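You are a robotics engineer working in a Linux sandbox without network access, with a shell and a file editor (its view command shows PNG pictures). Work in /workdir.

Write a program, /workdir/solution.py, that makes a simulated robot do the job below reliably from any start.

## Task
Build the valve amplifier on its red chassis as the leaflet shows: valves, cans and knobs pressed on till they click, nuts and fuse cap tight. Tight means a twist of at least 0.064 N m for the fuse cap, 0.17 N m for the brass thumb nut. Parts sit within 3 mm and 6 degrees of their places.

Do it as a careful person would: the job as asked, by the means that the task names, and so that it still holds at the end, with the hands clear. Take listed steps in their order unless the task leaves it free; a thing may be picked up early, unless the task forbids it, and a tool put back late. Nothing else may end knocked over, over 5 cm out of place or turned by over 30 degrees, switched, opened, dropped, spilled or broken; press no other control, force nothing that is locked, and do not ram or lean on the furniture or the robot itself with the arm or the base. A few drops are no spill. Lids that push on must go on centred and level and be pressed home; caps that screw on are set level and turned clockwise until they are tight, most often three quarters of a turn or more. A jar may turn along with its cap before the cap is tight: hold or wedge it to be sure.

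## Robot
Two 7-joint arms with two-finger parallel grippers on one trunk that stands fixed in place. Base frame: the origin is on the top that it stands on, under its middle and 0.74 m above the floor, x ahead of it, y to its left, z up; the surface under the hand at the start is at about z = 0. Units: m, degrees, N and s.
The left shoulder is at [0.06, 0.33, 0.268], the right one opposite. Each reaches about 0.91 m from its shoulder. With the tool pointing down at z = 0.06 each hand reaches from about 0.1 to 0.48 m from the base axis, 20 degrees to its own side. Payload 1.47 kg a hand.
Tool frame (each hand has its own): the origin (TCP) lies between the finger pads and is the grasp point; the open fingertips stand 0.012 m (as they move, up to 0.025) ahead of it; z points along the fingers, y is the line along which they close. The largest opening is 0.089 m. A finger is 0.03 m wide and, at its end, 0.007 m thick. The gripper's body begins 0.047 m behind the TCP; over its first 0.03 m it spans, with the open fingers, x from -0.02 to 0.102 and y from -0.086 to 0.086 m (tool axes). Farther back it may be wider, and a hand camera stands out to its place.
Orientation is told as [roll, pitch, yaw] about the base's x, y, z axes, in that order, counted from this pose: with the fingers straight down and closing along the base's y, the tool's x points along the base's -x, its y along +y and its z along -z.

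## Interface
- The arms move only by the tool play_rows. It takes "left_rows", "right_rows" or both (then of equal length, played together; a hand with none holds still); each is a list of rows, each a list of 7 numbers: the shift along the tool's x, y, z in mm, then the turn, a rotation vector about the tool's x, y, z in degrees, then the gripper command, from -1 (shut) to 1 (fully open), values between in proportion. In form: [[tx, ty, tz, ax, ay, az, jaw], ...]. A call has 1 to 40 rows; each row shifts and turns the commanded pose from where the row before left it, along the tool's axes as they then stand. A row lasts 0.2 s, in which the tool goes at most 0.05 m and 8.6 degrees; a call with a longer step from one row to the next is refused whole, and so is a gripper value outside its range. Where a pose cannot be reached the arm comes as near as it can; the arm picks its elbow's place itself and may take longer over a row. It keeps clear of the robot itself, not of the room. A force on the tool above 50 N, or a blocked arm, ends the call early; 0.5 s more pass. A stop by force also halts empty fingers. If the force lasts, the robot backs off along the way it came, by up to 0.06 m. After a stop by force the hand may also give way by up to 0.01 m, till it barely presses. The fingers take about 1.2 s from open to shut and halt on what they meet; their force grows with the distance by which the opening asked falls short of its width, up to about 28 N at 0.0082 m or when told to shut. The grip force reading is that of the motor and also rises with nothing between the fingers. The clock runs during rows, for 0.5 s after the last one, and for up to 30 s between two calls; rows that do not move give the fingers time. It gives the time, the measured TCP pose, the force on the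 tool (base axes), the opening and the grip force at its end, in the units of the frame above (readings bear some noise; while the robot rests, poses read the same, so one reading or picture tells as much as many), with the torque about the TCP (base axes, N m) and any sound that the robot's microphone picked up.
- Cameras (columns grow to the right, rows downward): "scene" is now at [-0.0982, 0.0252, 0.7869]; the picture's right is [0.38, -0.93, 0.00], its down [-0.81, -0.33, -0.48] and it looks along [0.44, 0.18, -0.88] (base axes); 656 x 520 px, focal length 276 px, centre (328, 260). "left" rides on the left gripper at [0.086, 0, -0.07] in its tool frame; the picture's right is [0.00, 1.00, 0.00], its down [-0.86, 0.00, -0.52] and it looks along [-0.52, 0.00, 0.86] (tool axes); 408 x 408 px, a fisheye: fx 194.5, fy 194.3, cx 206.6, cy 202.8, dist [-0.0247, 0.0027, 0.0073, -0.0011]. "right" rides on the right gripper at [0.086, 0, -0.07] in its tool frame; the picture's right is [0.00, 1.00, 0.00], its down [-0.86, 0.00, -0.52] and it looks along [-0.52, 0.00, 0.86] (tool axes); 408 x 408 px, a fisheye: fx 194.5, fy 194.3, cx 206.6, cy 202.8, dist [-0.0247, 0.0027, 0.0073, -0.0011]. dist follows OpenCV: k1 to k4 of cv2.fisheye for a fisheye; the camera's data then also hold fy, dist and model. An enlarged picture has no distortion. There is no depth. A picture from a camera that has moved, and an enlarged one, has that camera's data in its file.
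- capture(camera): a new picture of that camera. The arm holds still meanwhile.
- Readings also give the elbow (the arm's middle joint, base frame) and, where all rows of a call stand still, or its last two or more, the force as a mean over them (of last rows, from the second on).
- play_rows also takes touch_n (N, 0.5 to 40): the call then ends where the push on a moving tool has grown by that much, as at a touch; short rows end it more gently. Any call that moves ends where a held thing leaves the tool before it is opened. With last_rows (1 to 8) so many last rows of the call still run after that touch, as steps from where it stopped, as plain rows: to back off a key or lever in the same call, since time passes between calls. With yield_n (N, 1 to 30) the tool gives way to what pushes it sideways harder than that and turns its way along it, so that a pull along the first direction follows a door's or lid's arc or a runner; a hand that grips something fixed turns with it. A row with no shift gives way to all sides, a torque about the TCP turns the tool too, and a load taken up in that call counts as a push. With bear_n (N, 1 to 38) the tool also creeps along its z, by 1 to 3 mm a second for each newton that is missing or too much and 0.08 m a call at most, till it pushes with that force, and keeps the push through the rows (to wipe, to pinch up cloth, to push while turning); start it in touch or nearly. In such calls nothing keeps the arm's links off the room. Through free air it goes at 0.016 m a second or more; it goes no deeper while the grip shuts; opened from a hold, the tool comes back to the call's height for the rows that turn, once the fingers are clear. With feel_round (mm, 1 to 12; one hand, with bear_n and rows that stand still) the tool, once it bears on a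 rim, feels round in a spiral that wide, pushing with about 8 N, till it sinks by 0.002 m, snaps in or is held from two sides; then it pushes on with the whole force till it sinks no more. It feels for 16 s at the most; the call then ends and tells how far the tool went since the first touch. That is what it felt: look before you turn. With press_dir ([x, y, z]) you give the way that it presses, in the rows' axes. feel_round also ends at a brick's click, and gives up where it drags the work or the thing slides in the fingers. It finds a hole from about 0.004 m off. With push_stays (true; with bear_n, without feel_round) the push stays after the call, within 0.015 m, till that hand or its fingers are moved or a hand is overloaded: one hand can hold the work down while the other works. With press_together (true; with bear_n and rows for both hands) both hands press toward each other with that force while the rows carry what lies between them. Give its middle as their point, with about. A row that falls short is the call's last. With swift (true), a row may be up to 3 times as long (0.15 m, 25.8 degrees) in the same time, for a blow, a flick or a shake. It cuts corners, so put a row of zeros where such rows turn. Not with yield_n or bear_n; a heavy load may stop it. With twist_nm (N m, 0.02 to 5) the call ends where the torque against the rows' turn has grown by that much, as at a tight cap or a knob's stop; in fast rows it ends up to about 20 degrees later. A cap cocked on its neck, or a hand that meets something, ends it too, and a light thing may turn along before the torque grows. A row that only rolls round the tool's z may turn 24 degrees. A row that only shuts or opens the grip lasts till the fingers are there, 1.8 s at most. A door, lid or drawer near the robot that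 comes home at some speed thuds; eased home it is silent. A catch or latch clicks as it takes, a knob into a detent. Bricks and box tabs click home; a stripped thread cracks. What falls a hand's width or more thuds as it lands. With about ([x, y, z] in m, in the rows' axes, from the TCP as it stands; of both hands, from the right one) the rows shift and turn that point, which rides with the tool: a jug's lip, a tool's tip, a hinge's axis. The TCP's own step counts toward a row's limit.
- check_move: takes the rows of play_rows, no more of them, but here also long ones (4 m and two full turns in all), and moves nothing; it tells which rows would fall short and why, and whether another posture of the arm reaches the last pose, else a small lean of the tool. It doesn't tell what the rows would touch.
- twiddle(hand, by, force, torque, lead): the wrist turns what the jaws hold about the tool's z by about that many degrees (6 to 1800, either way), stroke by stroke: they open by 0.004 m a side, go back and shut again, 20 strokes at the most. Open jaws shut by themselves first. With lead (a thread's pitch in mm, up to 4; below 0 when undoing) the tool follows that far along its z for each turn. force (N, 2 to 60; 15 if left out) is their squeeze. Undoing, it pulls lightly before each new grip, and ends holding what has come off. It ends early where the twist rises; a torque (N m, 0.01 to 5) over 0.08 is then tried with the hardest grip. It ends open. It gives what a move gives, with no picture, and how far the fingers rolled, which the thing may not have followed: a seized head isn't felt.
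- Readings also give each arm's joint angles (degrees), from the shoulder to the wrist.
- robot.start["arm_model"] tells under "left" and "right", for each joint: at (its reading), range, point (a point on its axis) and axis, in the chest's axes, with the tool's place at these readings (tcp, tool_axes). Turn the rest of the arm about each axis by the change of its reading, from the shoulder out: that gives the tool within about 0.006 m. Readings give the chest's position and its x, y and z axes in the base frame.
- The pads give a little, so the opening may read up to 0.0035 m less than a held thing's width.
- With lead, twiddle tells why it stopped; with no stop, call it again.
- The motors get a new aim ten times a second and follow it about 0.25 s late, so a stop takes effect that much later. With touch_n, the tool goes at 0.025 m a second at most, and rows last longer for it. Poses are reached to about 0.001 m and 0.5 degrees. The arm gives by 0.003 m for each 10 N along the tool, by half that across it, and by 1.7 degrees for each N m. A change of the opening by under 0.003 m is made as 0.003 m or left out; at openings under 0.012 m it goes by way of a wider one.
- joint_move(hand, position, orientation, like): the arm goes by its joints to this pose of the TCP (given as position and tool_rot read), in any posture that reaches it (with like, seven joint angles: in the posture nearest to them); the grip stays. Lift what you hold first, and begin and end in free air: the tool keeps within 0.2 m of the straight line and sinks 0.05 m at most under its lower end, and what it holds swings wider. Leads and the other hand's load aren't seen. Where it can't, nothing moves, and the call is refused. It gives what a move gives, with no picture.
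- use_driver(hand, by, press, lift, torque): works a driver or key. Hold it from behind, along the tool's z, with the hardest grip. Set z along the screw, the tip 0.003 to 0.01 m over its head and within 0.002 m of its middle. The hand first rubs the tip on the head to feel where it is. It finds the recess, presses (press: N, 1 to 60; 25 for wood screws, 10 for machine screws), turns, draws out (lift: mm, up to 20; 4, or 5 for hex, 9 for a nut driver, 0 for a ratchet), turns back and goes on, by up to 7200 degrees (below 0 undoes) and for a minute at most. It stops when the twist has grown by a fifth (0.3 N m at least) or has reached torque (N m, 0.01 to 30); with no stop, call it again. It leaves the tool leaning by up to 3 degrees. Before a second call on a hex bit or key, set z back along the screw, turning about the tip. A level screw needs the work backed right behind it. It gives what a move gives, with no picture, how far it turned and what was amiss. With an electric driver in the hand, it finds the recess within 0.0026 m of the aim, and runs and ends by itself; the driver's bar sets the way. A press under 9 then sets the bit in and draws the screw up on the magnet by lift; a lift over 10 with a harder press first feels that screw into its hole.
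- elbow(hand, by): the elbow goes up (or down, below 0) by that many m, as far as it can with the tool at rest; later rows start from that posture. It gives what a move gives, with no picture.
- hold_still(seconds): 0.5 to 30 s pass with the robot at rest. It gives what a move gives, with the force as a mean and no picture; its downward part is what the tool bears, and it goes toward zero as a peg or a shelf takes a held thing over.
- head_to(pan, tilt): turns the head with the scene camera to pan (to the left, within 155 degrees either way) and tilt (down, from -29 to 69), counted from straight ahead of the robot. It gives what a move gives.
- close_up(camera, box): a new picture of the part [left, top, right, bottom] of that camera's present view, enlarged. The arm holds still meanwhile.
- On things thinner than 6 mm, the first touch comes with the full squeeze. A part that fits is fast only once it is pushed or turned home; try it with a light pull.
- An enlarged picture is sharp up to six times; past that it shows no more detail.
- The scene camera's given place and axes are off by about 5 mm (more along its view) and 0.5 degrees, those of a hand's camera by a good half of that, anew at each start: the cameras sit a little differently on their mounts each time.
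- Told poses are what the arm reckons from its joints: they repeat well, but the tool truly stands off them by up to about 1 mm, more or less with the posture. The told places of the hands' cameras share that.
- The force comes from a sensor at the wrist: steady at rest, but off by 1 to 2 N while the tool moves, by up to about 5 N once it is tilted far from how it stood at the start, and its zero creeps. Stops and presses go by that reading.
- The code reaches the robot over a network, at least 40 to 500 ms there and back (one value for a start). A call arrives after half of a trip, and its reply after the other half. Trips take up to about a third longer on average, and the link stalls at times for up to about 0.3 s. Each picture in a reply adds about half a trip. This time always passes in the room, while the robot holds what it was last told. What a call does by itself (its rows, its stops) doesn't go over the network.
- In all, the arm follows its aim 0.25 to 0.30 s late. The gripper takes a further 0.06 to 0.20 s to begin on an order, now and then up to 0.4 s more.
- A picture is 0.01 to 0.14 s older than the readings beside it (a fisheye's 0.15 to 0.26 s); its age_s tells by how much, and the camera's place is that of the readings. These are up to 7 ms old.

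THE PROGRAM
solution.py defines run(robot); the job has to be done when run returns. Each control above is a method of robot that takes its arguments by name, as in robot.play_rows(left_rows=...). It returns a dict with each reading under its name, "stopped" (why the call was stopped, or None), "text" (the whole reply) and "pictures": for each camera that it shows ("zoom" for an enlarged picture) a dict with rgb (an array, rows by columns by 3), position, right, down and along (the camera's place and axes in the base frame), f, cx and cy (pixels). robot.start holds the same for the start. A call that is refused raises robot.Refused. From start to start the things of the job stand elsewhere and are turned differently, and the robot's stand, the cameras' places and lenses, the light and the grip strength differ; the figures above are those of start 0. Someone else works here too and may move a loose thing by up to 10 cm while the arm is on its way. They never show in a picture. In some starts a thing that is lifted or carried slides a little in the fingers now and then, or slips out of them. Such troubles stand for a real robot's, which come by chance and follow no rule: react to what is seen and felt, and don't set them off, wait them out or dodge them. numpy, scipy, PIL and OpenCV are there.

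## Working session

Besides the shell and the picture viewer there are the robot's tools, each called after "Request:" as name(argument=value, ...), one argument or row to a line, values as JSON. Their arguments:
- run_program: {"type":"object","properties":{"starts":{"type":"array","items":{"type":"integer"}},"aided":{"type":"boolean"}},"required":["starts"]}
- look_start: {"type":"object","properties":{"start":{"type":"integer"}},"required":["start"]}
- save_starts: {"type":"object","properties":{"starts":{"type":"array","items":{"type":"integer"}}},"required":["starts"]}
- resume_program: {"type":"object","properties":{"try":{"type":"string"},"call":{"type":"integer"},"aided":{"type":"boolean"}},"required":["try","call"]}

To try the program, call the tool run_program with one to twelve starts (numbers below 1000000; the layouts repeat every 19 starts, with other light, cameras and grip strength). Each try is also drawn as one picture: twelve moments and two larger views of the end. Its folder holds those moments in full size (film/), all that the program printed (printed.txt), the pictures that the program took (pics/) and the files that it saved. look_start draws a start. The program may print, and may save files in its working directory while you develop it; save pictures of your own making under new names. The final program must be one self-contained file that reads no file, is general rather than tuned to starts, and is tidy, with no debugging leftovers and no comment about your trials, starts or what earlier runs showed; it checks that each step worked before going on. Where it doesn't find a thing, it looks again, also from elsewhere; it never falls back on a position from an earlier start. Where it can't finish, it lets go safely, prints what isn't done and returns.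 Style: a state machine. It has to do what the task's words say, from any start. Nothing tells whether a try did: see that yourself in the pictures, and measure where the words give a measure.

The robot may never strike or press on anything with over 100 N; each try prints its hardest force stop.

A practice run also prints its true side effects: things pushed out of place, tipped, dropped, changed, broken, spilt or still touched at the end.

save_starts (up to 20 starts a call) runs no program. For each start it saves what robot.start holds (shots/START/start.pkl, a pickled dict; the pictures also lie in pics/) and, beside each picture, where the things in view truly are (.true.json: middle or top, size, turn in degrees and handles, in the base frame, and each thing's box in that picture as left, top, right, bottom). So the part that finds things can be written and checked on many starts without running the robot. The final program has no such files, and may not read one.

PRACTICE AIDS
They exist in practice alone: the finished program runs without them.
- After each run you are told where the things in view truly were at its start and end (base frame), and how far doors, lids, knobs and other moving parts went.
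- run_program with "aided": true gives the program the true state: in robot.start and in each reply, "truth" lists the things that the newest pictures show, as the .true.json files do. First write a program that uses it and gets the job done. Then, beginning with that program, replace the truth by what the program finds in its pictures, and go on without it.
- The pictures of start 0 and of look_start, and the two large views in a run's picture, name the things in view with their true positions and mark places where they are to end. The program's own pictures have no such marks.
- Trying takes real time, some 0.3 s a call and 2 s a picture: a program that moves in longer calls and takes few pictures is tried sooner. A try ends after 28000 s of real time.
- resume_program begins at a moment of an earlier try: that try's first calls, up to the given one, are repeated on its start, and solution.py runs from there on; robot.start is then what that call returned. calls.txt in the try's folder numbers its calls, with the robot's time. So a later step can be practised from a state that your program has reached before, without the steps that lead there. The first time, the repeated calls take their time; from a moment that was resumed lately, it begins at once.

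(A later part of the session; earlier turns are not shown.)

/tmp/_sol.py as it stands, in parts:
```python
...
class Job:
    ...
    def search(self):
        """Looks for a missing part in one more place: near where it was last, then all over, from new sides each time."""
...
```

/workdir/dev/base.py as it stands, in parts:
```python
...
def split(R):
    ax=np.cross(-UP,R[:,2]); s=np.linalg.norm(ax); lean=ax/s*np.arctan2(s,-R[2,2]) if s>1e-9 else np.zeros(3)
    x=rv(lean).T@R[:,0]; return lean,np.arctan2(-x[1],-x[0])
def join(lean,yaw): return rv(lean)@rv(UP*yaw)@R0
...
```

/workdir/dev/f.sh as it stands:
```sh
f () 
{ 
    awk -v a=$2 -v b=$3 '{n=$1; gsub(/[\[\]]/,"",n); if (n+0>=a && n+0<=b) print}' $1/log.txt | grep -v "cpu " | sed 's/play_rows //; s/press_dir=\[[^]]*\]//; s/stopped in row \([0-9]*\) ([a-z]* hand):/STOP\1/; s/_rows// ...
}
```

```bash
cd /workdir/runs; cat ../dev/stat5.py; python ../dev/stat5.py 040 | cut -c1-200
```

```text
import re,sys,glob,collections
C=collections.defaultdict(list)
for d in sorted(sum([glob.glob(f'/workdir/runs/{r}_*') for r in sys.argv[1:]],[])):
    cur=None
    for l in open(d+'/log.txt'):
        m=re.search(r'== (\w+) (.*)',l)
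        if m:
            if m[1]=='FIT': cur=[d[-3:]+':'+re.search(r'\[(\d+)\]',l)[1]]; C[re.sub(r'(first|second|middle|left|right) ','',m[2])].append(cur)
            elif m[1]=='PRESS_ON_TOP': cur.append('TOP')
            else: cur=None
        m=re.search(r'PRESS \D+ (\d+) (\w+) (\S+) ?(CLICK)?',l)
        if m and cur: cur.append(('R' if m[2]=='round' else 'o' if m[2]=='14' else '' if m[1]=='3' else m[1]+':')+m[3]+'!'*bool(m[4]))
        if 'SETBACK' in l and cur: cur.append('XXX')
for k,v in C.items():
    print('==',k)
    for x in v: print('  ',*x)
== rectifier
   364:74 8.1 20:3.6 3.7 23:-0.6! -0.6!
   366:74 8.6 20:3.9 3.9 23:-0.7! -0.7!
   374:73 8.1 20:2.5 2.1 23:-1.4! -1.4!
   377:73 9.1 20:4.0 4.0 23:-0.5! -0.8!
== power valve
   364:113 7.9 20:3.1 3.1 23:-1.5! -1.4!
   364:144 7.4 20:2.4 2.5 23:-0.3 28:-2.7! -2.6!
   366:104 6.9 20:2.4 2.5 23:1.4 28:-2.5! -2.4!
   366:130 7.6 20:2.7 2.7 23:1.1 28:-2.3! -2.3!
   374:112 7.6 20:2.8 2.9 23:-1.3! -1.2!
   374:143 8.1 20:3.1 3.2 23:-1.2! -1.1!
   377:102 7.8 20:3.8 3.8 23:-1.1! -1.1!
   377:137 9.5 20:4.5 4.7 23:0.3! 0.3!
== small valve
   364:182 o6.4 20:3.4 3.4 23:0.3! 0.3!
   364:231 o7.5 20:3.1 3.1 23:-0.4! -0.4!
   366:168 o7.3 20:7.2 7.2 o7.1 20:7.0 7.1 o7.3 20:6.8 6.9 o7.2 20:7.0 6.9 o7.1 20:6.7 6.8 o6.9 20:6.8 6.7 R0.6 0.7 20:-0.1 -0.1 23:-0.4 28:-1.9 33:-5.3 -4.1 XXX
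   366:206 o-10.2 20:-14.5 -14.6 23:-17.1 28:-21.3 -22.4 o-22.8 20:-22.8 -22.9 23:-22.9 28:-24.2 -24.4 o-24.6 20:-24.6 -24.6 23:-24.6 28:-24.7 -24.7 o-24.9 20:-24.8 -24.9 23:-24.8 28:-25.3 -25.8 o-26.
   366:259 o-11.2 20:-26.7 -27.0 23:-27.1 28:-27.1 -27.1 o-27.0 20:-27.1 -27.0 23:-27.2 28:-27.2 -27.2 o-27.2 20:-27.4 -27.3 23:-27.5 28:-27.5 -27.1 o-27.3 20:-27.4 -27.3 23:-27.4 28:-27.4 -27.3 o-27.
   366:343 o8.9 20:1.5! 1.3!
   366:378 o7.1 20:7.1 7.1 o7.1 20:7.0 7.1 o7.3 20:7.0 7.0 o7.3 20:7.0 7.0 o7.2 20:7.0 7.0 o7.5 20:7.0 6.9 R6.4 6.3 20:6.2 6.2 XXX
   366:412 o8.5 20:6.2 6.2 o6.3 20:6.2 6.2 o6.6 20:6.2 6.2 o7.0 20:6.3 6.3 o7.3 20:6.2 6.2 o7.3 20:6.1 6.1 R6.4 6.4 20:5.9 5.9 XXX
   366:444 o7.0 20:6.9 5.6 o5.8 20:5.6 5.7 o6.0 20:5.8 5.8 o5.7 20:5.6 5.7 o5.8 20:5.7 5.8 o5.8 20:5.7 5.7 R5.6 6.8 20:6.8 6.8 XXX
   366:511 o6.3 20:0.7! 0.8!
   374:222 o9.1 20:9.0 9.0 o9.1 20:9.0 9.1 o9.1 20:9.0 9.0 o8.4 20:2.4! 2.4!
   374:362 o5.4 20:-0.6! -0.6!
   377:174 o7.6 20:1.3! 1.3!
   377:213 o7.0 20:3.7 0.8!
== can
   364:271 28.6 8:19.2 16.5 o8.6 8:8.6 8.6 o1.0 8:0.9 0.9 23:-0.4! -0.4!
   364:317 33.8 8:24.4 22.1 o12.0 8:6.3 6.3 o-0.0 8:-1.2 -1.1 23:-2.3! -2.5!
   366:546 10.4 8:9.0 9.1 o9.1 8:9.0 9.0 o9.0 8:9.0 9.0 o9.0 8:9.0 9.0 o9.0 8:9.0 9.0 o9.0 8:9.0 9.0 R2.1 2.0 8:1.2 1.3 23:-0.1! -0.0!
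   366:646 9.6 8:7.9 8.0 o1.4 8:0.0 0.2 23:-0.8! -0.8!
   374:399 13.0 8:8.9 8.9 o8.9 8:8.9 8.9 o8.9 8:8.9 8.9 o3.3 8:1.3 1.7 23:-0.6! -0.6!
   374:448 8.9 8:0.1 0.1 23:-1.1! -1.1!
   377:251 22.8 8:12.4 9.6 o9.3 8:9.3 9.3 o9.3 8:9.3 9.3 o2.6 8:1.8 1.9 23:0.5! 0.6!
   377:299 33.0 8:23.1 21.0 o7.1 8:1.6 1.6 23:0.4! 0.4!
== guard
   364:351 9.7 6:5.7 4.1 o-0.1 6:-0.2 -0.2
   366:680 -1.0 6:-1.0 -1.0
   374:477 XXX
   377:329 8.7 6:4.4 3.3 o-0.5 6:-0.5 -0.5
== nut
   364:379 1.5 5:0.2 0.2
   364:487 5.9 5:5.9 6.0 o5.7 5:5.7 5.7 o5.4 5:5.3 5.3 o2.9 5:-0.2 -0.2
   366:705 4.6 5:4.5 4.6 o2.9 5:-1.1 -1.1
   366:800 3.4 5:3.4 3.4 o3.3 5:3.3 3.3 o3.6 5:3.6 3.6 o0.0 5:-2.7 -2.7
   377:394 6.1 5:6.1 6.1 o6.1 5:6.1 6.1 o0.1 5:0.1 0.1
   377:477 XXX
   377:508 5.3 5:5.3 5.4 o5.3 5:5.3 5.3 o-0.3 5:-0.3 -0.3
== fuse
   364:614 6.3 o-0.2
   366:921 14.1 o14.1 o13.4 o5.9 o0.1
   377:603 14.0 o14.0 o14.0 o11.2 o-0.1
== fuse cap
   364:651 4.2 5:4.2 4.2 o4.2 5:4.2 4.2 o-1.6 5:-1.6 -1.6
   366:961 6.2 5:6.2 6.2 o6.2 5:6.2 6.2 o6.0 5:6.0 6.0 o6.1 5:6.0 6.0 o0.2 5:0.2 0.2
   377:644 7.0 5:7.0 7.0 o7.0 5:7.0 7.0 o7.1 5:7.0 7.0 o1.0 5:1.0 1.0
== knob
   364:838 11.0 8:6.8 5.7 o1.6 8:0.3 0.4 23:-0.7! -0.8!
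   364:866 2.5 8:0.6 0.7 23:-0.7! -0.6!
   364:891 10.4 8:10.1 10.1 o3.8 8:0.5 0.7 23:-1.1! -0.9!
   366:1154 0.7 8:0.7 0.7 23:-0.4! -0.4!
   366:1203 11.1 8:11.1 11.1 o11.1 8:11.0 10.9 o10.9 8:10.8 6.7 o1.2 8:1.1 1.2 23:-0.2! -0.2!
   366:1240 11.2 8:11.2 11.2 o11.2 8:11.2 11.2 o10.3 8:9.8 9.8 o3.6 8:0.4 0.4 23:-1.7! -1.8!
   377:841 11.8 8:11.8 11.7 o11.1 8:11.1 11.1 o9.4 8:2.9 1.3 23:-0.1! -0.1!
   377:876 11.3 8:11.4 11.3 o11.3 8:11.4 11.3 o4.4 8:0.5 0.6 23:-0.6! -0.6!
   377:906 10.7 8:10.6 9.1 o0.4 8:0.2 0.3 23:-0.8! -0.9!
```

```bash
cd /workdir/runs; cat > ../dev/stat7.py <<'E'
import re,sys,glob,collections
kind=sys.argv[1]
C=collections.defaultdict(list)
for d in sorted(sum([glob.glob(f'/workdir/runs/{r}_*') for r in sys.argv[2:]],[])):
    cur=None; hold=None
    for l in open(d+'/log.txt'):
        m=re.search(r'\]  ([LR] phi\S+)',l)
        if m: hold=m[1]
        m=re.search(r'== (\w+) (.*)',l)
        if m:
            if m[1]=='FIT' and kind in m[2]: cur=[d[-3:]+f'({int(d.split("start")[1])%19})',0,'']; C[re.sub(r'x.*','',hold)].append(cur)
            else: cur=None
        if cur and 'PRESS' in l: cur[1]+=1
        if 'SETBACK' in l and cur: cur[2]='X'
for k,v in sorted(C.items()):
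    print(k,' '.join(f'{a}:{b}{c}' for a,b,c in v))
E
python ../dev/stat7.py "small valve" 030 036 039 040; . ../dev/f.sh; f 040_start366 311 352 150 | grep -v "check_move\|close_up" | sed 's/ q\[.*\]//; s/ T\[[^]]*\]//' | grep "==\|phi\|bear\|CHASSIS"
```

```text
L phi-0[1,38] 317(13):0
L phi-0[3,40] 333(10):3
L phi-0[7,44] 304(0):0
L phi-45[-18,29] 137(4):0
L phi0[1,38] 366(5):3
L phi0[2,39] 336(13):4 366(5):3
L phi0[2,40] 124(10):0
L phi0[3,40] 347(5):3
L phi0[7,44] 311(7):0
L phi45[-18,29] 314(10):0X 314(10):0X 314(10):0X 314(10):0X 314(10):0X 314(10):0X 314(10):0X 314(10):0X 314(10):0X 314(10):0X 314(10):0X 314(10):0X
L phi45[-4,43] 315(11):0
R phi-0[-12,25] 136(3):0 364(3):5
R phi-0[-13,24] 307(3):0
R phi-0[-3,34] 129(15):0
R phi-0[1,38] 129(15):0 307(3):0X 307(3):0 333(10):4 377(16):3
R phi-0[1,39] 131(17):0
R phi-0[10,47] 347(5):9X 347(5):5
R phi-0[11,48] 128(14):0
R phi-0[2,39] 127(13):0 127(13):0 305(1):0 306(2):0 308(4):0 338(15):3 339(16):3 350(8):3 364(3):5 374(13):12 377(16):3
R phi-0[2,40] 340(17):13
R phi-0[3,40] 130(16):0 339(16):3 341(18):7
R phi-0[6,43] 126(12):0 306(2):0 308(4):0
R phi-0[7,44] 137(4):0
R phi-0[8,45] 316(12):0
R phi0[-13,24] 345(3):3
R phi0[-2,35] 128(14):0 337(14):4
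R phi0[-3,34] 338(15):3
R phi0[-4,33] 311(7):0
R phi0[1,38] 313(9):0 366(5):22X 366(5):22X 366(5):22X
R phi0[11,48] 343(1):5 366(5):26X 366(5):44X 366(5):44X
R phi0[12,49] 138(5):0 305(1):0 315(11):0 337(14):4
R phi0[2,39] 130(16):0 131(17):0 136(3):0 139(6):0 139(6):0 304(0):0 312(8):0 312(8):0 313(9):0 316(12):0 336(13):3 340(17):6 341(18):3 343(1):3 347(5):13X 347(5):9X 347(5):9X 350(8):5
R phi0[2,40] 132(18):0 132(18):0 317(13):0 345(3):3
R phi0[3,40] 126(12):0 138(5):0
R phi0[7,44] 374(13):3
R phi0[8,45] 124(10):0
   [315] HOLD phi0[11,48]x-0  err[ 10.4  -3.8 -17.5] tilt 0/89 -> phi0[11,48]x-0  err[ 10.4  -3.8 -17.5] tilt 0/89
   [315] == DECIDE first small valve
   [315] == PUT_DOWN first small valve
   [322] == CHOOSE first small valve
   [322] == INSPECT first small valve
   [328] == PICK first small valve
   [333]  R phi-90[-32,-2]x-17
   [333] == DECIDE first small valve
   [333] == PASS_OVER first small valve
   [338] HOLD phi-90[-32,-2]x-17  err[0.9 0.8 1.3] tilt 45/45 -> phi-90[-32,-2]x-17  err[0.9 0.8 1.3] tilt 45/45
   [343]  L phi0[1,38]x-0
   [343] == DECIDE first small valve
   [343] == FIT first small valve
   [348] CHASSIS 275.6 225.1 -89.88 ([0.275, 0.225, 0.077], -90.0) 
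   [351] HOLD phi0[1,38]x-0  err[ 0.2 -0.4  0.8] tilt 0/0 -> phi0[1,38]x-0  err[ 0.2 -0.4  0.8] tilt 0/0
```

```bash
cd /workdir/runs; . ../dev/f.sh; f 040_start366 378 446 150 | grep -v "check_move\|close_up\|PRESS" | sed 's/ q\[.*\]//; s/ w20.*//' | cut -c1-130; grep -h "CHASSIS" 040_start366/log.txt 040_start364/log.txt 039_start347/log.txt | awk '{printf "%s %s %s | ", $1,$3,$4}'
```

```text
378 552.9 left=3  L [308.9,11.3,290.2] [-0.2,-44.6,-90.0] F[0.3,0.8,-0.7] T[-0.15,0.03,-0.05] w30.5/0.0
   [378]  R phi0[1,38]x-0
   [378] == DECIDE second small valve
   [378] == FIT second small valve
380 556.2 left=12 swift=True  L [378.8,647.8,279.9] [-0.1,-0.1,-135.0] F[-0.5,-0.1,-0.1] T[0.02,-0.07,-0.02] w30.5/0.0
382 559.7 right=13 swift=True  R [250.8,266.4,293.9] [0.0,-0.2,39.7] F[0.2,-0.2,0.2] T[0.03,0.02,0.01]
   [383] CHASSIS 276.1 224.6 -89.89 ([0.275, 0.225, 0.077], -90.0) 
385 561.5 right=4 swift=True  R [270.4,258.7,128.9] [0.2,0.3,30.1] F[0.0,-0.1,-0.1] T[0.03,0.0,0.01]
   [386] HOLD phi0[1,38]x-0  err[ 0.6 -0.1  4.9] tilt 0/180 -> phi0[1,38]x-0  err[ 0.6 -0.1  4.9] tilt 0/180
387 563.5 right=6 touch_n=4  R [270.1,259.8,112.9] [0.2,0.3,30.2] F[-0.3,-0.3,0.1] T[0.05,-0.04,0.01]
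388 566.9 right=14 bear_n=3   R [270.6,260.7,108.1] [0.0,0.6,30.2] F[-0.4,1.0,3.0] T[0.11,-0.03,0.01]
389 568.1 right=3 bear_n=20   R [270.4,260.5,108.1] [0.2,0.2,30.1] F[-1.7,-3.5,19.3] T[-0.16,0.05,-0.01]
390 569.3 right=3 bear_n=3   R [270.5,260.7,108.1] [0.0,0.5,30.1] F[0.3,0.8,4.1] T[0.13,-0.01,0.0]
391 572.7 right=14 bear_n=3   R [270.6,260.5,108.1] [0.1,0.5,30.1] F[-0.8,1.3,4.0] T[0.12,-0.01,-0.01]
392 573.9 right=3 bear_n=20   R [270.4,260.4,108.0] [0.3,0.1,30.1] F[-1.4,-2.1,18.5] T[-0.05,0.1,-0.01]
393 575.1 right=3 bear_n=3   R [270.6,260.6,108.1] [0.1,0.5,30.1] F[-0.9,1.4,3.8] T[0.14,0.0,0.01]
394 578.5 right=14 bear_n=3   R [270.5,260.3,108.3] [-0.1,0.6,30.1] F[0.1,0.9,3.3] T[0.06,0.02,0.01]
395 579.6 right=3 bear_n=20   R [270.3,260.3,108.0] [0.3,0.1,30.1] F[-1.2,-0.8,17.2] T[-0.07,0.03,-0.01]
396 580.8 right=3 bear_n=3   R [270.5,260.6,108.0] [0.1,0.4,30.1] F[-0.6,1.7,4.2] T[0.1,-0.01,0.01]
397 584.2 right=14 bear_n=3   R [270.4,260.4,108.3] [-0.1,0.6,30.1] F[0.0,0.6,2.9] T[0.05,-0.02,0.01]
398 585.4 right=3 bear_n=20   R [270.2,260.3,108.0] [0.2,0.1,30.1] F[-1.1,-2.1,18.9] T[-0.13,0.02,0.0]
399 586.6 right=3 bear_n=3   R [270.4,260.6,108.0] [0.0,0.5,30.1] F[0.0,1.4,4.0] T[0.07,-0.02,0.0]
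400 590.0 right=14 bear_n=3   R [270.4,260.4,108.2] [-0.1,0.6,30.1] F[-0.2,0.3,2.7] T[0.09,-0.02,0.02]
401 591.2 right=3 bear_n=20   R [270.2,260.3,108.0] [0.2,0.1,30.1] F[-0.8,-2.5,18.9] T[-0.15,0.08,0.0]
402 592.4 right=3 bear_n=3   R [270.3,260.7,108.0] [-0.1,0.6,30.1] F[0.1,-0.7,4.8] T[0.0,0.03,0.0]
403 595.8 right=14 bear_n=3   R [270.8,260.2,108.5] [-0.1,0.6,30.1] F[0.1,1.2,1.6] T[0.06,0.0,0.01]
404 597.0 right=3 bear_n=20   R [270.3,260.5,108.0] [0.1,0.2,30.1] F[-1.1,-4.2,17.5] T[-0.12,0.07,0.01]
405 598.2 right=3 bear_n=3   R [270.0,260.7,107.9] [-0.1,0.6,30.1] F[-0.3,-1.2,4.1] T[0.04,0.06,0.01]
406 615.2 right=3 bear_n=8  feel_round=4  R [267.6,260.2,107.4] [-0.2,0.4,30.0] F[1.7,-1.8,8.1] T[-0.06,-0.04,0.01] w21.3/28.1 q[5
407 616.4 right=3 bear_n=3   R [268.0,259.9,107.3] [0.0,0.5,30.1] F[0.5,1.5,2.7] T[0.09,-0.04,0.01] w21.3/27.8
408 617.6 right=3 bear_n=20   R [268.0,259.9,107.2] [0.1,0.2,30.1] F[-0.3,-3.4,18.0] T[-0.17,-0.01,0.0] w21.3/27.4
409 618.8 right=3 bear_n=3   R [268.3,260.2,107.2] [-0.1,0.5,30.1] F[0.3,-0.8,5.0] T[0.05,-0.06,0.0] w21.3/28.2
   [409] SETBACK the part did not go home
   [409] == RECOVER second small valve
410 619.6 right=1  R [268.3,260.2,107.2] [-0.1,0.5,30.1] F[0.4,-0.7,5.2] T[0.04,-0.03,0.01] w21.3/27.6
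411 620.6 right=2  R [268.2,258.8,165.7] [-0.2,0.7,30.1] F[-0.3,-0.3,-0.7] T[0.06,-0.05,0.0] w21.3/28.2
   [412] HOLD phi0[1,38]x-0  err[-0.7 -0.2  3.7] tilt 0/174 -> phi0[1,38]x-0  err[-0.7 -0.2  3.7] tilt 0/174
   [412] == DECIDE second small valve
   [412] == FIT second small valve
414 622.3 right=3 swift=True  R [239.1,312.2,229.9] [0.3,0.0,30.1] F[-0.2,-0.3,0.2] T[0.07,-0.04,0.01] w21.3/27.7
   [415] CHASSIS 276.2 225.1 -89.87 ([0.275, 0.225, 0.077], -90.0) 
417 624.8 right=7 swift=True  R [271.4,260.7,129.3] [0.2,0.4,-30.0] F[-0.2,0.1,0.0] T[-0.01,-0.03,0.01] w21.3/28.6
   [418] HOLD phi0[1,38]x-0  err[-0.4  0.7  4.3] tilt 0/174 -> phi0[1,38]x-0  err[-0.4  0.7  4.3] tilt 0/174
419 626.8 right=6 touch_n=4  R [270.5,259.9,112.1] [0.1,0.3,-30.0] F[-0.1,-0.1,0.0] T[0.03,-0.02,0.01] w21.3/27.7
420 630.1 right=14 bear_n=3   R [270.3,260.7,109.5] [0.3,0.5,-29.9] F[-1.1,0.3,2.9] T[0.06,-0.02,0.02] w21.3/28.2
421 631.3 right=3 bear_n=20   R [268.7,262.1,107.2] [0.8,0.7,-30.0] F[-3.5,-0.1,16.2] T[0.05,0.15,0.05] w21.3/28.5
422 632.5 right=3 bear_n=3   R [268.8,262.4,107.2] [0.3,0.6,-30.1] F[-2.1,2.4,4.6] T[0.11,0.13,0.02]
423 635.9 right=14 bear_n=3   R [269.0,262.3,107.3] [0.3,0.6,-30.1] F[-2.2,3.2,3.0] T[0.12,0.09,0.01]
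424 637.1 right=3 bear_n=20   R [268.6,262.1,107.2] [0.7,0.5,-30.1] F[-3.0,-0.2,17.3] T[-0.02,0.12,0.01]
425 638.3 right=3 bear_n=3   R [268.9,262.3,107.2] [0.3,0.6,-30.1] F[-2.6,2.3,4.5] T[0.09,0.1,0.02]
426 641.7 right=14 bear_n=3   R [269.1,262.1,107.6] [0.1,0.5,-30.1] F[-2.3,1.8,3.5] T[0.07,0.11,0.02]
427 642.9 right=3 bear_n=20   R [268.6,262.0,107.2] [0.7,0.5,-30.1] F[-3.5,-0.1,17.6] T[-0.03,0.1,0.0]
428 644.1 right=3 bear_n=3   R [268.8,262.3,107.2] [0.3,0.6,-30.1] F[-3.1,2.6,4.7] T[0.12,0.07,0.01]
429 647.5 right=14 bear_n=3   R [269.8,261.5,108.0] [0.1,0.5,-30.2] F[-2.9,1.9,3.9] T[0.13,0.13,0.01]
430 648.7 right=3 bear_n=20   R [269.0,261.8,107.3] [0.6,0.5,-30.1] F[-3.9,-0.7,16.8] T[-0.06,0.09,0.0]
431 649.9 right=3 bear_n=3   R [269.2,262.1,107.3] [0.1,0.5,-30.1] F[-3.0,2.0,3.7] T[0.11,0.08,0.01]
432 653.3 right=14 bear_n=3   R [270.2,261.6,108.3] [0.0,0.4,-30.2] F[-2.7,0.8,4.1] T[0.01,0.09,0.01]
433 654.5 right=3 bear_n=20   R [268.8,261.7,107.2] [0.6,0.4,-30.2] F[-3.8,-1.5,17.6] T[-0.09,0.05,0.0]
434 655.6 right=3 bear_n=3   R [269.0,262.0,107.2] [0.2,0.5,-30.2] F[-3.0,1.3,5.0] T[0.06,0.05,0.01]
435 659.0 right=14 bear_n=3   R [270.4,261.3,108.3] [0.1,0.3,-30.2] F[-1.8,0.8,3.2] T[0.14,0.02,0.01]
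436 660.2 right=3 bear_n=20   R [269.4,261.5,107.1] [0.6,0.4,-30.2] F[-3.8,-1.9,17.9] T[-0.12,0.05,0.01]
437 661.4 right=3 bear_n=3   R [269.6,261.7,107.1] [0.1,0.5,-30.2] F[-2.7,1.9,3.7] T[0.06,0.06,0.01]
438 669.3 right=3 bear_n=8  feel_round=5  R [271.5,258.1,107.4] [1.5,0.8,-29.9] F[0.6,0.4,1.0] T[0.05,-0.09,0.01] w21.3/27.5 t
439 670.3 right=2 bear_n=3   R [271.3,259.7,107.4] [0.2,0.3,-29.9] F[1.5,-1.4,3.2] T[-0.03,-0.09,0.01] w21.3/28.1
440 671.5 right=3 bear_n=20   R [271.9,259.7,106.9] [0.7,0.5,-29.9] F[0.5,-3.9,16.6] T[-0.1,0.0,0.0]
441 672.7 right=3 bear_n=3   R [272.1,260.2,106.9] [0.1,0.3,-29.9] F[1.2,-3.3,5.4] T[-0.07,-0.01,0.01]
   [441] SETBACK the part did not go home
   [441] == RECOVER second small valve
442 673.5 right=1  R [272.1,260.2,106.9] [0.1,0.3,-29.9] F[0.9,-3.3,5.3] T[-0.07,-0.05,0.01]
443 674.7 right=3  R [270.6,259.3,164.6] [0.1,0.5,-29.9] F[-0.3,-0.1,-0.1] T[0.04,-0.05,0.01]
   [444] HOLD phi0[1,38]x-0  err[ 0.8 -0.8  3.6] tilt 0/175 -> phi0[1,38]x-0  err[ 0.8 -0.8  3.6] tilt 0/175
   [444] == DECIDE second small valve
   [444] == FIT second small valve
446 676.3 right=3 swift=True  R [238.8,227.9,229.4] [-0.2,-0.1,-29.9] F[0.1,0.0,-0.3] T[0.01,0.0,-0.01]
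[7] 277.8 222.9 | [16] 276.4 225.2 | [39] 276.0 225.0 | [79] 275.6 224.9 | [107] 276.4 224.9 | [133] 276.3 225.2 | [173] 276.7 225.7 | [209] 275.9 225.6 | [262] 275.9 225.3 | [348] 275.6 225.1 | [383] 276.1 224.6 | [415] 276.2 225.1 | [447] 276.4 225.7 | [516] 275.9 225.5 | [551] 273.4 225.7 | [651] 275.4 225.1 | [683] 275.4 225.4 | [708] 275.5 225.2 | [723] 275.2 225.1 | [803] 277.1 225.2 | [824] 277.0 225.2 | [929] 276.9 225.0 | [966] 276.3 225.0 | [990] 275.8 225.4 | [1159] 275.6 224.9 | [1206] 275.5 224.5 | [1243] 275.8 224.9 | [7] 278.6 217.7 | [16] 274.6 225.0 | [39] 274.6 224.9 | [79] 274.5 224.6 | [118] 274.5 224.7 | [147] 274.6 224.7 | [187] 274.4 224.5 | [237] 274.3 224.8 | [276] 274.3 224.9 | [322] 274.3 224.6 | [354] 274.5 224.3 | [382] 274.4 224.6 | [394] 274.0 224.4 | [490] 274.0 224.7 | [511] 273.8 225.0 | [622] 273.9 225.0 | [656] 274.3 224.8 | [674] 274.1 224.7 | [841] 274.3 224.7 | [869] 274.5 224.7 | [894] 274.7 224.4 | [7] 271.9 225.5 | [17] 273.7 224.8 | [40] 273.5 225.0 | [82] 273.5 225.1 | [110] 273.7 225.3 | [136] 273.4 225.4 | [174] 273.1 224.9 | [194] 272.5 224.2 | [234] 272.6 223.5 | [258] 272.7 224.4 | [277] 273.1 224.8 | [324] 273.5 225.1 | [361] 273.0 224.6 | [382] 272.7 224.3 | [397] 272.7 224.5 | [484] 273.3 225.0 | [512] 273.5 224.5 | [536] 273.6 224.9 | [556] 273.5 224.9 | [637] 273.3 224.8 | [648] 273.0 225.0 | [732] 273.1 224.8 | [766] 273.4 225.0 | [781] 273.3 225.3 | [945] 273.0 225.4 | [979] 272.7 225.4 | [1006] 273.0 225.5 | 
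```

```bash
cd /workdir/dev; cat wrap.py | head -120
```

```text
# ---- development wrapper
import pickle as _pk, time as _tm, traceback as _tb, sys as _sys
np.set_printoptions(precision=1,suppress=True,linewidth=250)
CFG={}
class _Stop(BaseException): pass
class _W:
    def __init__(s,robot):
        s._r=robot; s.start=robot.start; s.Refused=robot.Refused; s.n=0; s.f=open('log.txt','w'); s.t=0; s.rec=[]; s.truth=[]; s.tag=''; s.line=''; s.bad=0; s.turned=0
    def note(s,*a): print(f'   [{s.n}]',*a,file=s.f,flush=True)
    def __getattr__(s,name):
        def f(**kw):
            try: r=getattr(s._r,name)(**kw)
            except s._r.Refused as e: s.note('REFUSED',name,e); raise
            s.n+=1
            hs=[h for h in('left','right') if h+'_rows' in kw or kw.get('hand')==h]
            a={k:(len(v) if k.endswith('rows') and not isinstance(v,int) else np.round(v,2).tolist() if not isinstance(v,(str,bool)) else v) for k,v in kw.items() if k!='box'}
            ex=[l[:330].split('; the commanded')[0] for l in r['text'].split('\n') if not l.startswith(('left_','right_','time','chest','head pan','left joints','right joints'))]
            o=''
            if 'left_position' in r:
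                s.t=r['time']
                for h in hs: o+=f" {h[0].upper()} {(np.array(r[h+'_position'])*1000).round(1).tolist()} {r[h+'_tool_rot']} F{r[h+'_ft_force']} T{r[h+'_wrist_torque']} w{r[h+'_grip_width']*1000:.1f}/{r[h+'_grip_force']} q{np.round(r[h+'_joint angles']).astype(int).tolist()}"
            if name=='close_up':
                s.truth=r.get('truth',[]); j=s.job; h=kw['camera']
                s.rec.append(dict(n=s.n,tag=s.tag,hand=h,pic=r['pictures']['zoom'],pose=j.rig.pose(h),opening=j.rig.opening(h),truth=s.truth,error=j.rig.cameras[h].error,wood=j.rig.cameras[h].wood,
                    hold=j.hold and (j.hold.kind.name,j.hold.centre,j.hold.axis,j.hold.width),part=j.part and (j.part.kind.name,j.part.centre,j.part.axis),step=j.to_do and j.to_do[0].name))
            for w in('leant','out of reach','thud','crack'):
                if w in r['text'] and name!='check_move': s.line+=f' !{w}@{s.n}'
            print(s.n,f'{s.t:.1f}',name,' '.join(f'{k}={v}' for k,v in a.items()),o.replace(', ',','),*(ex if name!='close_up' else []),file=s.f,flush=True)
            if s.t>CFG.get('tmax',1500): raise _Stop()
            return r
        return f
_KEY={'rectifier':'rectifier','power valve':'power','small valve':'small','screening can':'screening can','fuse cap':'fuse cap','knob':'knob','thumb nut':'nut','fuse':'fuse','valve guard':'guard'}
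def _true(part):
    T=[t for t in DEV.truth if _KEY[part.kind.name] in t['name'] and 'board' not in t['name'] and (part.kind is not FUSE or t['name']=='fuse')]
    if not T: return ''
    t=min(T,key=lambda t:np.linalg.norm(t['centre']-part.centre)); return f" err{(part.centre-t['centre'])*1e3} tilt {angle_between(part.axis,UP):.0f}/{t['tilt']}"
def _hs(h): return 'end' if abs(h.axis[1])>.5 else f'phi{np.degrees(np.arctan2(h.axis[0],-h.axis[2])):.0f}[{h.pad_span()[0]*1e3:.0f},{h.pad_span()[1]*1e3:.0f}]x{h.centre[0]*1e3:.0f}'
def _tag(name,after=None):
    f=getattr(Eyes,name)
    def w(self,*a,**k):
        old=DEV.tag; DEV.tag=name
        try: r=f(self,*a,**k)
        finally: DEV.tag=old
        if after: after(self,r,*a)
        return r
    setattr(Eyes,name,w)
def _ch(self,r,*a):
    c=self.bench.chassis; t=[t for t in DEV.truth if 'chassis' in t['name']]
    DEV.note('CHASSIS',f'{c.x*1e3:.1f} {c.y*1e3:.1f} {wrap(c.yaw):.2f}',t and (t[0]['centre'],t[0]['yaw']),[(h,k.error*[1e3,1e3,1e3,1,1,1]) for h,k in self.rig.cameras.items()] if len(a)==2 else '')
_tag('inspect',lambda s,r,p: DEV.note('INSPECT',p.kind.name,p.centre*1e3,'->',r and f'{r.centre*1e3} {np.round(r.axis,2).tolist()} s{r.score:.2f}'+_true(r)))
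_tag('check_hold',lambda s,r,h,hold: DEV.note('HOLD',_hs(hold),_true(hold.part(*s.rig.pose(h))),'->',_hs(r),_true(r.part(*s.rig.pose(h)))))
_tag('survey',lambda s,r,*a: DEV.note('SURVEY',[(p.kind.name,np.round(p.centre*1e3).astype(int).tolist(),round(float(p.score),2)) for p in s.bench.loose]))
for _n in('check_chassis','calibrate','find_chassis'): _tag(_n,_ch)
def _state(name):
    f=getattr(Job,name)
    def w(self):
        DEV.job=self; t=_tm.process_time(); n=len(self.to_do); nm=n and self.to_do[0].name; DEV.note('==',name.upper(),self.to_do[0].name if self.to_do else '')
        try: nxt=f(self)
        except Setback as e:
            DEV.note('SETBACK',e); DEV.line+=f' X{name}@{DEV.n}'; DEV.bad+=1
            if DEV.bad>CFG.get('bad',99): print(e); raise _Stop()
            raise
        o=''
        if name in('pick','pass_over') and self.hold: o=f' {self.hand[0].upper()} {_hs(self.hold)}'; DEV.note(o)
        if name in('put_down','clear_way','search','drag'): DEV.line+=' '+name
        DEV.note(f'cpu {_tm.process_time()-t:.1f}')
        if len(self.to_do)<n:
            if DEV.line: print(f'{nm} t={DEV.t:.0f}{DEV.line}')
            DEV.line=''
        if name=='survey' and 'steps' in CFG:
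            k=CFG['steps']; k=k(self) if callable(k) else k; self.to_do=[LEAFLET[i] for i in k]; self.bench.fitted=[LEAFLET[i] for i in CFG.get('virtual',[])]
        return nxt
    setattr(Job,name,w)
for _s in list(State)[:-1]: _state(_s.name.lower())
_wu=Job.winds_up
def _winds(self,hold,angle,twist):
    r=_wu(self,hold,angle,twist); DEV.note('WINDS',r,f'{self.twist(hold)-twist+self.planner.step.twist:.2f} after {DEV.turned:.0f}'); 
    if r: DEV.line+=f' tight{self.twist(hold)-twist+self.planner.step.twist:.2f}@{DEV.turned:.0f}'; DEV.turned=0
    return r
Job.winds_up=_winds
_sb=Job.swing_back
def _swb(self,*a):
    r=_sb(self,*a); DEV.turned+=r[1]; return r
Job.swing_back=_swb
_ri=Rig.__init__
def _rinit(self,robot):
    if 'start' not in CFG or robot.start.get('time',1)==0: return _ri(self,robot)
    now=robot.start; robot.start=CFG['start']
    for p in robot.start['pictures'].values(): p['rgb']=np.zeros((408,408,3))
    _ri(self,robot); self.reading=now; self.jaws={h:self.opening(h) for h in OTHER}
Rig.__init__=_rinit
_run=run
def run(robot):
    global DEV
    DEV=_W(robot); t0=_tm.time()
    try: _run(DEV)
    except _Stop: print('dev stop')
    except Exception: print(_tb.format_exc()[-900:])
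    print(f'end t={DEV.t:.0f} calls={DEV.n} real={_tm.time()-t0:.0f} cpu={_tm.process_time():.0f}',DEV.line)
    if CFG.get('rec',1): _pk.dump(DEV.rec,open('rec.pkl','wb'))
_pr0=Job.press
def _pr1(self,force,rows,**o):
    r=_pr0(self,force,rows,**o)
    if 'twist_nm' not in o and self.hold is not None and self.planner.step: DEV.note('PRESS',self.planner.step.kind.name,force,'round' if 'feel_round' in o else len(rows),f'{self.above_seat()*1e3:.1f}','CLICK'*self.rig.clicked)
    return r
Job.press=_pr1
```

```bash
cd /workdir/runs; grep -h "INSPECT small\|HOLD.*tilt 0/1[0-9][0-9]" 040_start366/log.txt 039_start347/log.txt | cut -c1-170; echo; grep -c "HOLD.*tilt 0/1[0-9][0-9] ->" 0[34]*/log.txt | grep -v ":0"; cat ../dev/src/35_vision.py
```

```text
   [153] INSPECT small valve [318.6 461.4  19. ] -> [318.5 461.3  19.8] [-0.14, 0.99, -0.03] s0.95 err[0.5 0.3 0.8] tilt 92/90
   [328] INSPECT small valve [ 341.2 -281.2   19.3] -> [ 348.1 -273.8   10.3] [-0.63, -0.77, -0.0] s1.12 err[ 0.1 -0.8 -0.7] tilt 90/90
   [363] INSPECT small valve [399.7 408.5  18.8] -> [397.6 414.6  19.3] [-0.2, 0.98, -0.0] s1.11 err[-1.4  4.6 -0.7] tilt 90/90
   [386] HOLD phi0[1,38]x-0  err[ 0.6 -0.1  4.9] tilt 0/180 -> phi0[1,38]x-0  err[ 0.6 -0.1  4.9] tilt 0/180
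   [412] HOLD phi0[1,38]x-0  err[-0.7 -0.2  3.7] tilt 0/174 -> phi0[1,38]x-0  err[-0.7 -0.2  3.7] tilt 0/174
   [418] HOLD phi0[1,38]x-0  err[-0.4  0.7  4.3] tilt 0/174 -> phi0[1,38]x-0  err[-0.4  0.7  4.3] tilt 0/174
   [444] HOLD phi0[1,38]x-0  err[ 0.8 -0.8  3.6] tilt 0/175 -> phi0[1,38]x-0  err[ 0.8 -0.8  3.6] tilt 0/175
   [450] HOLD phi0[1,38]x-0  err[ 0.6 -0.1  3.1] tilt 0/175 -> phi0[1,38]x-0  err[ 0.6 -0.1  3.1] tilt 0/175
   [478] HOLD phi0[1,38]x-0  err[-0.5 -0.6  1.3] tilt 0/175 -> phi0[1,38]x-0  err[-0.5 -0.6  1.3] tilt 0/175
   [489] INSPECT small valve [ 340.8 -279.8   29.1] -> [ 359.  -250.9   10.4] [-0.51, -0.86, 0.0] s1.06 err[-0.  -0.9 -0.6] tilt 90/90
   [495] INSPECT small valve [ 359.  -250.9   10.4] -> [ 359.9 -250.    10.4] [-0.52, -0.85, -0.01] s1.16 err[ 0.9  0.  -0.6] tilt 90/90
   [154] INSPECT small valve [315.6 460.   18.5] -> [316.8 461.   19.8] [-0.16, 0.99, -0.03] s1.02 err[-1.2 -0.   0.8] tilt 92/90
   [214] INSPECT small valve [395.8 407.4  18.3] -> [397.1 408.7  19.3] [0.22, -0.98, -0.0] s1.04 err[-1.9 -1.3 -0.7] tilt 90/90
   [304] INSPECT small valve [ 340.6 -279.7   20.1] -> [ 342.2 -275.3   10.4] [0.64, 0.77, -0.0] s1.05 err[ 0.2  0.7 -0.6] tilt 90/90

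037_start305/log.txt:3
040_start366/log.txt:6
# ---------------------------------------------------------------------------------------------- seeing

RANDOM = np.random.default_rng(0)


def tones(colours):
    """Brightness, yellowness, and redness beside the run from blue to yellow, all as logarithms."""
    red, green, blue = np.moveaxis(np.log(colours + 4), -1, 0)
    return np.stack([green, green - blue, red - green - 0.55 * (green - blue)], -1)


def likeness(values, colour):
    """From 0 to 1, how well tones fit a colour, given by its name or by its numbers in the table.
    Yellow counts as light, so that wood in shadow does not pass for a dark part."""
    values = values + values[..., 1:2] * np.float32([1.5, 0, 0])
    ranges = COLOUR_RANGES[list(COLOURS).index(colour) if isinstance(colour, str) else colour]
    inside = np.minimum(values - ranges[..., 0], ranges[..., 1] - values) * np.float32([3, 10, 14])
    return np.clip(np.minimum(np.minimum(inside[..., 0], inside[..., 1]), inside[..., 2]) + 0.5, 0, 1)


class View:
    """Pictures taken from one place, laid together on a square of a plane (by default a level one)."""

    def __init__(self, pictures, camera, middle, half, step, axes=np.eye(3)):
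        self.eye, self.step, self.axes = true_place(pictures[0], camera.error)[0], step, axes
        self.corner = middle - axes @ [half, half, 0]
        span = step * np.arange(2 * half / step)
        points = lattice(span, span, 0.0) @ axes.T + self.corner
        colours, depth = np.zeros(points.shape, np.float32), np.full(points.shape[:2], -np.inf)
        for picture in pictures:
            new, inside = resample(picture, camera.error, points)
            both = (inside > 0) & (depth > 0)
            if both.sum() > 500:
                new *= colours[both].sum() / new[both].sum()
            colours[inside > depth] = new[inside > depth]
            depth = np.maximum(depth, inside)
        self.colours = colours
        self.seen = (depth > 1).astype(np.uint8)
        self.levels = {}
        self.wood = self.wood_tones(camera.wood)

    def wood_tones(self, usual):
        """The tones of the bench top in this light, judged from what shows of it and of the mats."""
        values = tones(blurred(self.colours, 2))[::4, ::4][self.seen[::4, ::4] > 0]
        values = np.vstack([values, values + [0.25, 0.56, 0.08]])
        values = values[(np.abs(values - usual) < [0.6, 0.13, 0.08]).all(1)]
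        return np.float32(np.median(np.vstack([values, np.tile(usual, (300, 1))]), 0))

    def pixels(self, points):
        """Where points show, as (column, row)."""
        eye = np.float32((self.eye - self.corner) @ self.axes / self.step)
        rays = (np.float32(points) - np.float32(self.eye)) @ np.float32(self.axes)
        scale = eye[2] / np.maximum(-rays[..., 2], np.float32(0.005))
        return np.stack([rays[..., k] * scale + eye[k] for k in (1, 0)], -1)

    def hide(self, points):
        """Marks what lies behind the hull of the points as not seen."""
        points = points[(self.eye - points) @ self.axes[:, 2] > 0.005]
        if len(points):
            cv2.fillConvexPoly(self.seen, cv2.convexHull(np.clip(self.pixels(points), -2e4, 2e4).astype(np.int32)), 0)

    def shows(self, colour, points, blur):
        """From -1 to 1, how well the colour fits at each of a lattice of points; nought where they are not seen."""
        pixels = self.pixels(points)
        return (2 * likeness(sampled(self.at_level(blur)[0], pixels), colour) - 1) * sampled(self.seen, pixels)

    def line_field(self):
        """The strength and doubled direction of the edges, each counted against those round it."""
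        values = tones(blurred(self.colours, max(0.8, 0.4 * MM / self.step)))
        du, dv = (cv2.Sobel(values, -1, *order, scale=MM / self.step / 8) * np.float32([1, 2, 2]) for order in ((1, 0), (0, 1)))
        uu, uv, vv = (du * du).sum(-1), (du * dv).sum(-1), (dv * dv).sum(-1)
        scale = np.sqrt((uu + vv + 1e-6) * (blurred(uu + vv, 2.5 * MM / self.step) + 0.004))
        return np.stack([uu - vv, 2 * uv], -1) / scale[..., None]

    def at_level(self, blur):
        """The tones and the line field, softened."""
        if blur not in self.levels:
            sigma = blur / self.step
            self.levels[blur] = tones(blurred(self.colours, sigma)) - self.wood, blurred(self.line_field(), sigma)
        return self.levels[blur]


def sampled(image, pixels):
    return cv2.remap(image, pixels, None, cv2.INTER_LINEAR if image.dtype == np.float32 else cv2.INTER_NEAREST)


def agreement(kind, centres, axes, views, blur, by_colour=1.0):
    """For each pose of the kind, how well its lines and colours show in the views."""
    sums, weights = np.zeros((2, 3, len(centres)))
    for view in views:
        own, (points, across, outline, faces, colours) = kind.showing(axes, unit(view.eye - centres))
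        points, beside, faces = (view.pixels(some @ np.float32(np.swapaxes(own, 1, 2)) + np.float32(centres[:, None]))
                                 for some in (points, points + (2 * MM + blur) * across, faces))
        values, lines = view.at_level(blur)
        (u, v), (even, odd) = np.moveaxis(beside - points, -1, 0), np.moveaxis(sampled(lines, points), -1, 0)
        for k, (value, weight) in enumerate((
                ((even * (u * u - v * v) + odd * 2 * u * v) / (u * u + v * v + 1e-6), sampled(view.seen, points)),
                (likeness(sampled(values, faces), colours), sampled(view.seen, faces)),
                (likeness(sampled(values, beside), kind.colour), sampled(view.seen, beside) * outline))):
            sums[k] += (value * weight).mean(1)
            weights[k] += weight.mean(1)
    return np.array([1, by_colour, -0.7 * by_colour]) @ (sums / (weights + 0.1)) * (weights[0] / len(views)) ** 0.35


def refine(kind, measure, centres, axes, blur, rounds, turning=2.5):
    """Moves each pose uphill by trying others round it."""
    for k in range(rounds):
        size = 1.3 * blur * 0.5 ** (k / rounds)
        shifts, turns = (np.concatenate([some, -some], 1) for some in RANDOM.normal(0, size, (2, len(centres), 24, 3)))
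        tried_centres = centres[:, None] + shifts * [1, 1, 1.5]
        tried_axes = unit(axes[:, None] + turns * turning / kind.length)
        scores = measure(tried_centres.reshape(-1, 3), tried_axes.reshape(-1, 3), blur).reshape(-1, 48)
        weights = np.maximum(np.argsort(np.argsort(scores), 1) - 41, 0)[..., None] / 21
        centres, axes = (tried_centres * weights).sum(1), unit((tried_axes * weights).sum(1))
    return centres, axes, measure(centres, axes, blur)


def distinct(centres, axes, scores, count, apart):
    """The best poses, no two of them alike."""
    scores, chosen = scores.copy(), []
    while len(chosen) < count and np.isfinite(scores.max()):
        chosen.append(best := scores.argmax())
        near = np.linalg.norm(centres - centres[best], axis=1) < apart
        scores[near & (axes @ axes[best] > 0.85)] = -np.inf
        scores[near] -= 0.1
    return centres[chosen], axes[chosen]


def square(middle, half, step, z):
    span = np.arange(-half, half, step)
    return lattice(middle[0] + span, middle[1] + span, z)


class Patch:
    """A square of the bench: views of it, and the heights of the things in it on which parts may rest."""

    def __init__(self, views, middle, half, supports=(), barred=()):
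        self.views, self.middle, self.half = views, middle, half
        self.spots = square(middle, half + 0.05, 0.002, 0)
        self.relief = np.zeros(self.spots.shape[:2])
        for solid, top in [(solid, solid.top) for solid in supports] + [(solid, 1) for solid in barred]:
            self.relief = np.maximum(self.relief, top * (solid.distance(self.spots + solid.centre[2] * UP) < -0.0025))

    def holds(self, part):
        return np.abs(part.centre - self.middle)[:2].max() < self.half and part.centre[2] > self.middle[2]

    def ground(self, points):
        cells = np.clip(np.rint((points - self.spots[0, 0]) / 0.002), 0, len(self.relief) - 1).astype(int)
        return self.relief[cells[..., 0], cells[..., 1]]

    def afloat(self, kind, centres, axes):
        """How far each pose is above what lies under it."""
        points = centres[:, None] + kind.underside(axes)
        return (points[..., 2] - self.ground(points)).min(1)

    def round_guesses(self, kind):
        """Poses of the kind strewn over the places where its colour stands out."""
        spots = square(self.middle, self.half, 0.002, 0.012)
        spots[..., 2] += np.where(self.ground(spots) < 1, self.ground(spots), DECK * MM)
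        seen = sum(sampled(view.seen, view.pixels(spots)) for view in self.views)
        shows = (seen + sum(view.shows(kind.colour, spots, 2 * MM) for view in self.views)) / np.maximum(2 * seen, 1)
        weight = np.clip(blurred(shows, 2) - np.maximum(blurred(shows, 12), 0.2), 0, 0.3) + 1e-6
        count = int(np.clip(100 * weight.sum(), 3000, 20000))
        centres = spots.reshape(-1, 3)[spread_over(weight.ravel(), count)] + RANDOM.normal(0, 2 * MM, (count, 3))
        tilts = np.radians(RANDOM.choice([*kind.rests, kind.rests[0]], count))[:, None]
        axes = heading(RANDOM.uniform(0, 360, count)) * np.sin(tilts) + UP * np.cos(tilts)
        return centres - self.afloat(kind, centres, axes)[:, None] * UP, axes

    def rectangles(self, colour, length, width, z):
        """For each heading the place where such a rectangle is best filled with the colour; the best first."""
        spots = square(self.middle, self.half + 0.1, 0.004, z)
        shows = np.float32(sum(view.shows(colour, spots, 2 * MM) for view in self.views))
        offsets, found = square([0, 0], 0.182, 0.004, 0), []
        for yaw in np.arange(0, 180, 2.0):
            inside = (np.abs(offsets @ rotation(yaw * UP)) < [length / 2, width / 2, 1]).all(-1)
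            match = cv2.filter2D(shows, -1, np.float32(inside / inside.sum()), borderType=cv2.BORDER_CONSTANT)
            found += [(match.max(), spots.reshape(-1, 3)[match.argmax()], yaw + turn) for turn in (0, 180)]
        return sorted(found, key=lambda option: -option[0])

    def plate_guesses(self, kind):
        length, width = (np.array(kind.size[:2]) - 2 * kind.rim) * MM
        heights = self.middle[2] + np.array([-0.012, 0.018, 0.048]) if kind is GUARD else [BOARD / 2]
        _, centres, yaws = zip(*(found for z in heights for found in self.rectangles(kind.colour, length, width, z)))
        return np.array(centres), heading(np.array(yaws))

    def measure(self, kind, centres, axes, blur, known=()):
        """For each pose, its agreement with the views, less a toll if the kind is unlikely to rest so.
        It is not doubted that a part stands on end where one is known to."""
        afloat = self.afloat(kind, centres, axes)
        toll = (kind.name != GUARD.name) * np.maximum(afloat - 0.003, 0) / 0.04 + np.maximum(-afloat - 0.001, 0) / 0.012
        doubt = kind.doubt * np.clip(4 * np.abs(axes[:, 2]) - 1.2, 0, 1)
        toll += doubt * np.prod([np.linalg.norm(centres - part.centre, axis=1) > 0.008 for part in known], 0)
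        toll += np.maximum(angle_between(axes, UP) - max(kind.rests) - 30, 0) / 60
        return agreement(kind, centres, axes, self.views, blur) - toll

    def settled(self, part):
        """The part stood upright if it leans less than it could without falling, and lifted out of its ground."""
        kind, centres, axes = part.kind, part.centre[None], part.axis[None]
        if abs(part.axis[2]) > (0.93 if kind.length > 4 * kind.radius else 0.985):
            centres, axes, _ = refine(kind, partial(self.measure, kind), centres, np.sign(axes * UP), 0.6 * MM, 8, 0)
        return replace(part, centre=centres[0] - np.clip(self.afloat(kind, centres, axes)[0], -0.0015, 0) * UP, axis=axes[0])

    def candidates(self, kind, expected=()):
        """The likeliest poses of the kind, with those to which the expected parts lead; the best first."""
        measure = partial(self.measure, kind, known=[part for part in expected if part.score > kind.sure and part.axis[2] > 0.9])
        centres, axes = self.round_guesses(kind) if isinstance(kind, Round) else self.plate_guesses(kind)
        scores = np.concatenate([measure(centres[k:k + 1000], axes[k:k + 1000], 2 * MM) for k in range(0, len(axes), 1000)])
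        count = 10 if isinstance(kind, Round) and self.half > 0.1 else 3
        centres, axes = distinct(centres, axes, scores, 3 * count, 0.012)
        centres, axes = distinct(*refine(kind, measure, centres, axes, 2 * MM, 6), count, 0.008)
        centres = np.vstack([centres, centres, *(part.centre for part in expected)])
        axes = np.vstack([axes, -axes, *(part.axis for part in expected)])
        centres, axes = distinct(*refine(kind, measure, centres, axes, MM, 10), count + 2 + len(expected), 0.005)
        found = [Part(kind, *pose) for pose in zip(*refine(kind, measure, centres, axes, 0.5 * MM, 8))]
        found.sort(key=lambda part: -part.score)
        return [self.rolled(found[0])] if kind is GUARD else found

    def rolled(self, guard):
        """The guard, rolled about its length if it then fits the views clearly better."""
        options = [guard]
        for roll in np.arange(-70, 71, 10.0):
            kind, pose = replace(GUARD, roll=roll), (guard.centre[None], guard.axis[None])
            for blur in (2, 1, 0.5):
                *pose, scores = refine(kind, partial(self.measure, kind), *pose, blur * MM, 8)
            options.append(Part(GUARD, pose[0][0], pose[1][0], scores[0] - 0.05 * (roll != 0), roll))
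        return max(options, key=lambda part: part.score)

    def cloth(self):
        """A box round the green cloth, as far as it shows; or None."""
        spots = square(self.middle, self.half, 0.003, 0.015)
        green = np.uint8(sum(view.shows("green", spots, 2 * MM) for view in self.views) > 0.5)
        labels = cv2.connectedComponents(cv2.morphologyEx(green, cv2.MORPH_OPEN, disc(2)))[1]
        sizes = np.bincount(labels.ravel(), labels.ravel() > 0)
        if sizes.max() < 150:
            return None
        (x, y), size, yaw = cv2.minAreaRect(np.float32(spots[labels == sizes.argmax()][:, :2]))
        return box([x, y, 0.015], [*np.subtract(size, 0.015), 0.03], yaw)


def find_leaflet(view):
    """The leaflet as a solid that leans back from its foot, a 42 cm line between wood and paper; or None."""
    along, depth = grid(np.linspace(-0.205, 0.205, 28), [0.004, 0.01])
    ends, back = grid([-1, 1], [0.004, 0.008, 0.012, 0.016])
    paper = np.r_[np.c_[depth, along], np.c_[back, 0.204 * ends]] @ np.eye(2, 3)
    wood = np.r_[np.c_[-depth, along], np.c_[back, 0.218 * ends]] @ np.eye(2, 3)
    x, y = grid(np.arange(0.36, 0.62, 0.003), np.arange(0.05, 0.35, 0.006))
    feet, best = np.c_[x, y, 0 * x], (0.3, None, None)
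    for yaw in np.arange(-20, 21.0):
        inner, outer = (feet[:, None] + some @ rotation(yaw * UP).T for some in (paper, wood))
        scores = (view.shows("wood", outer, MM) + view.shows("cream", inner, MM) - view.shows("wood", inner, MM)).mean(1) / 3
        best = max(best, (scores.max(), feet[scores.argmax()], yaw), key=lambda option: option[0])
    if best[1] is None:
        return None
    axes = rotation(best[2] * UP) @ rotation([0, 24, 0])
    return Solid(best[1] + axes @ [0.05, 0, 0.14], axes, np.array([0.05, 0.215, 0.165]))
```

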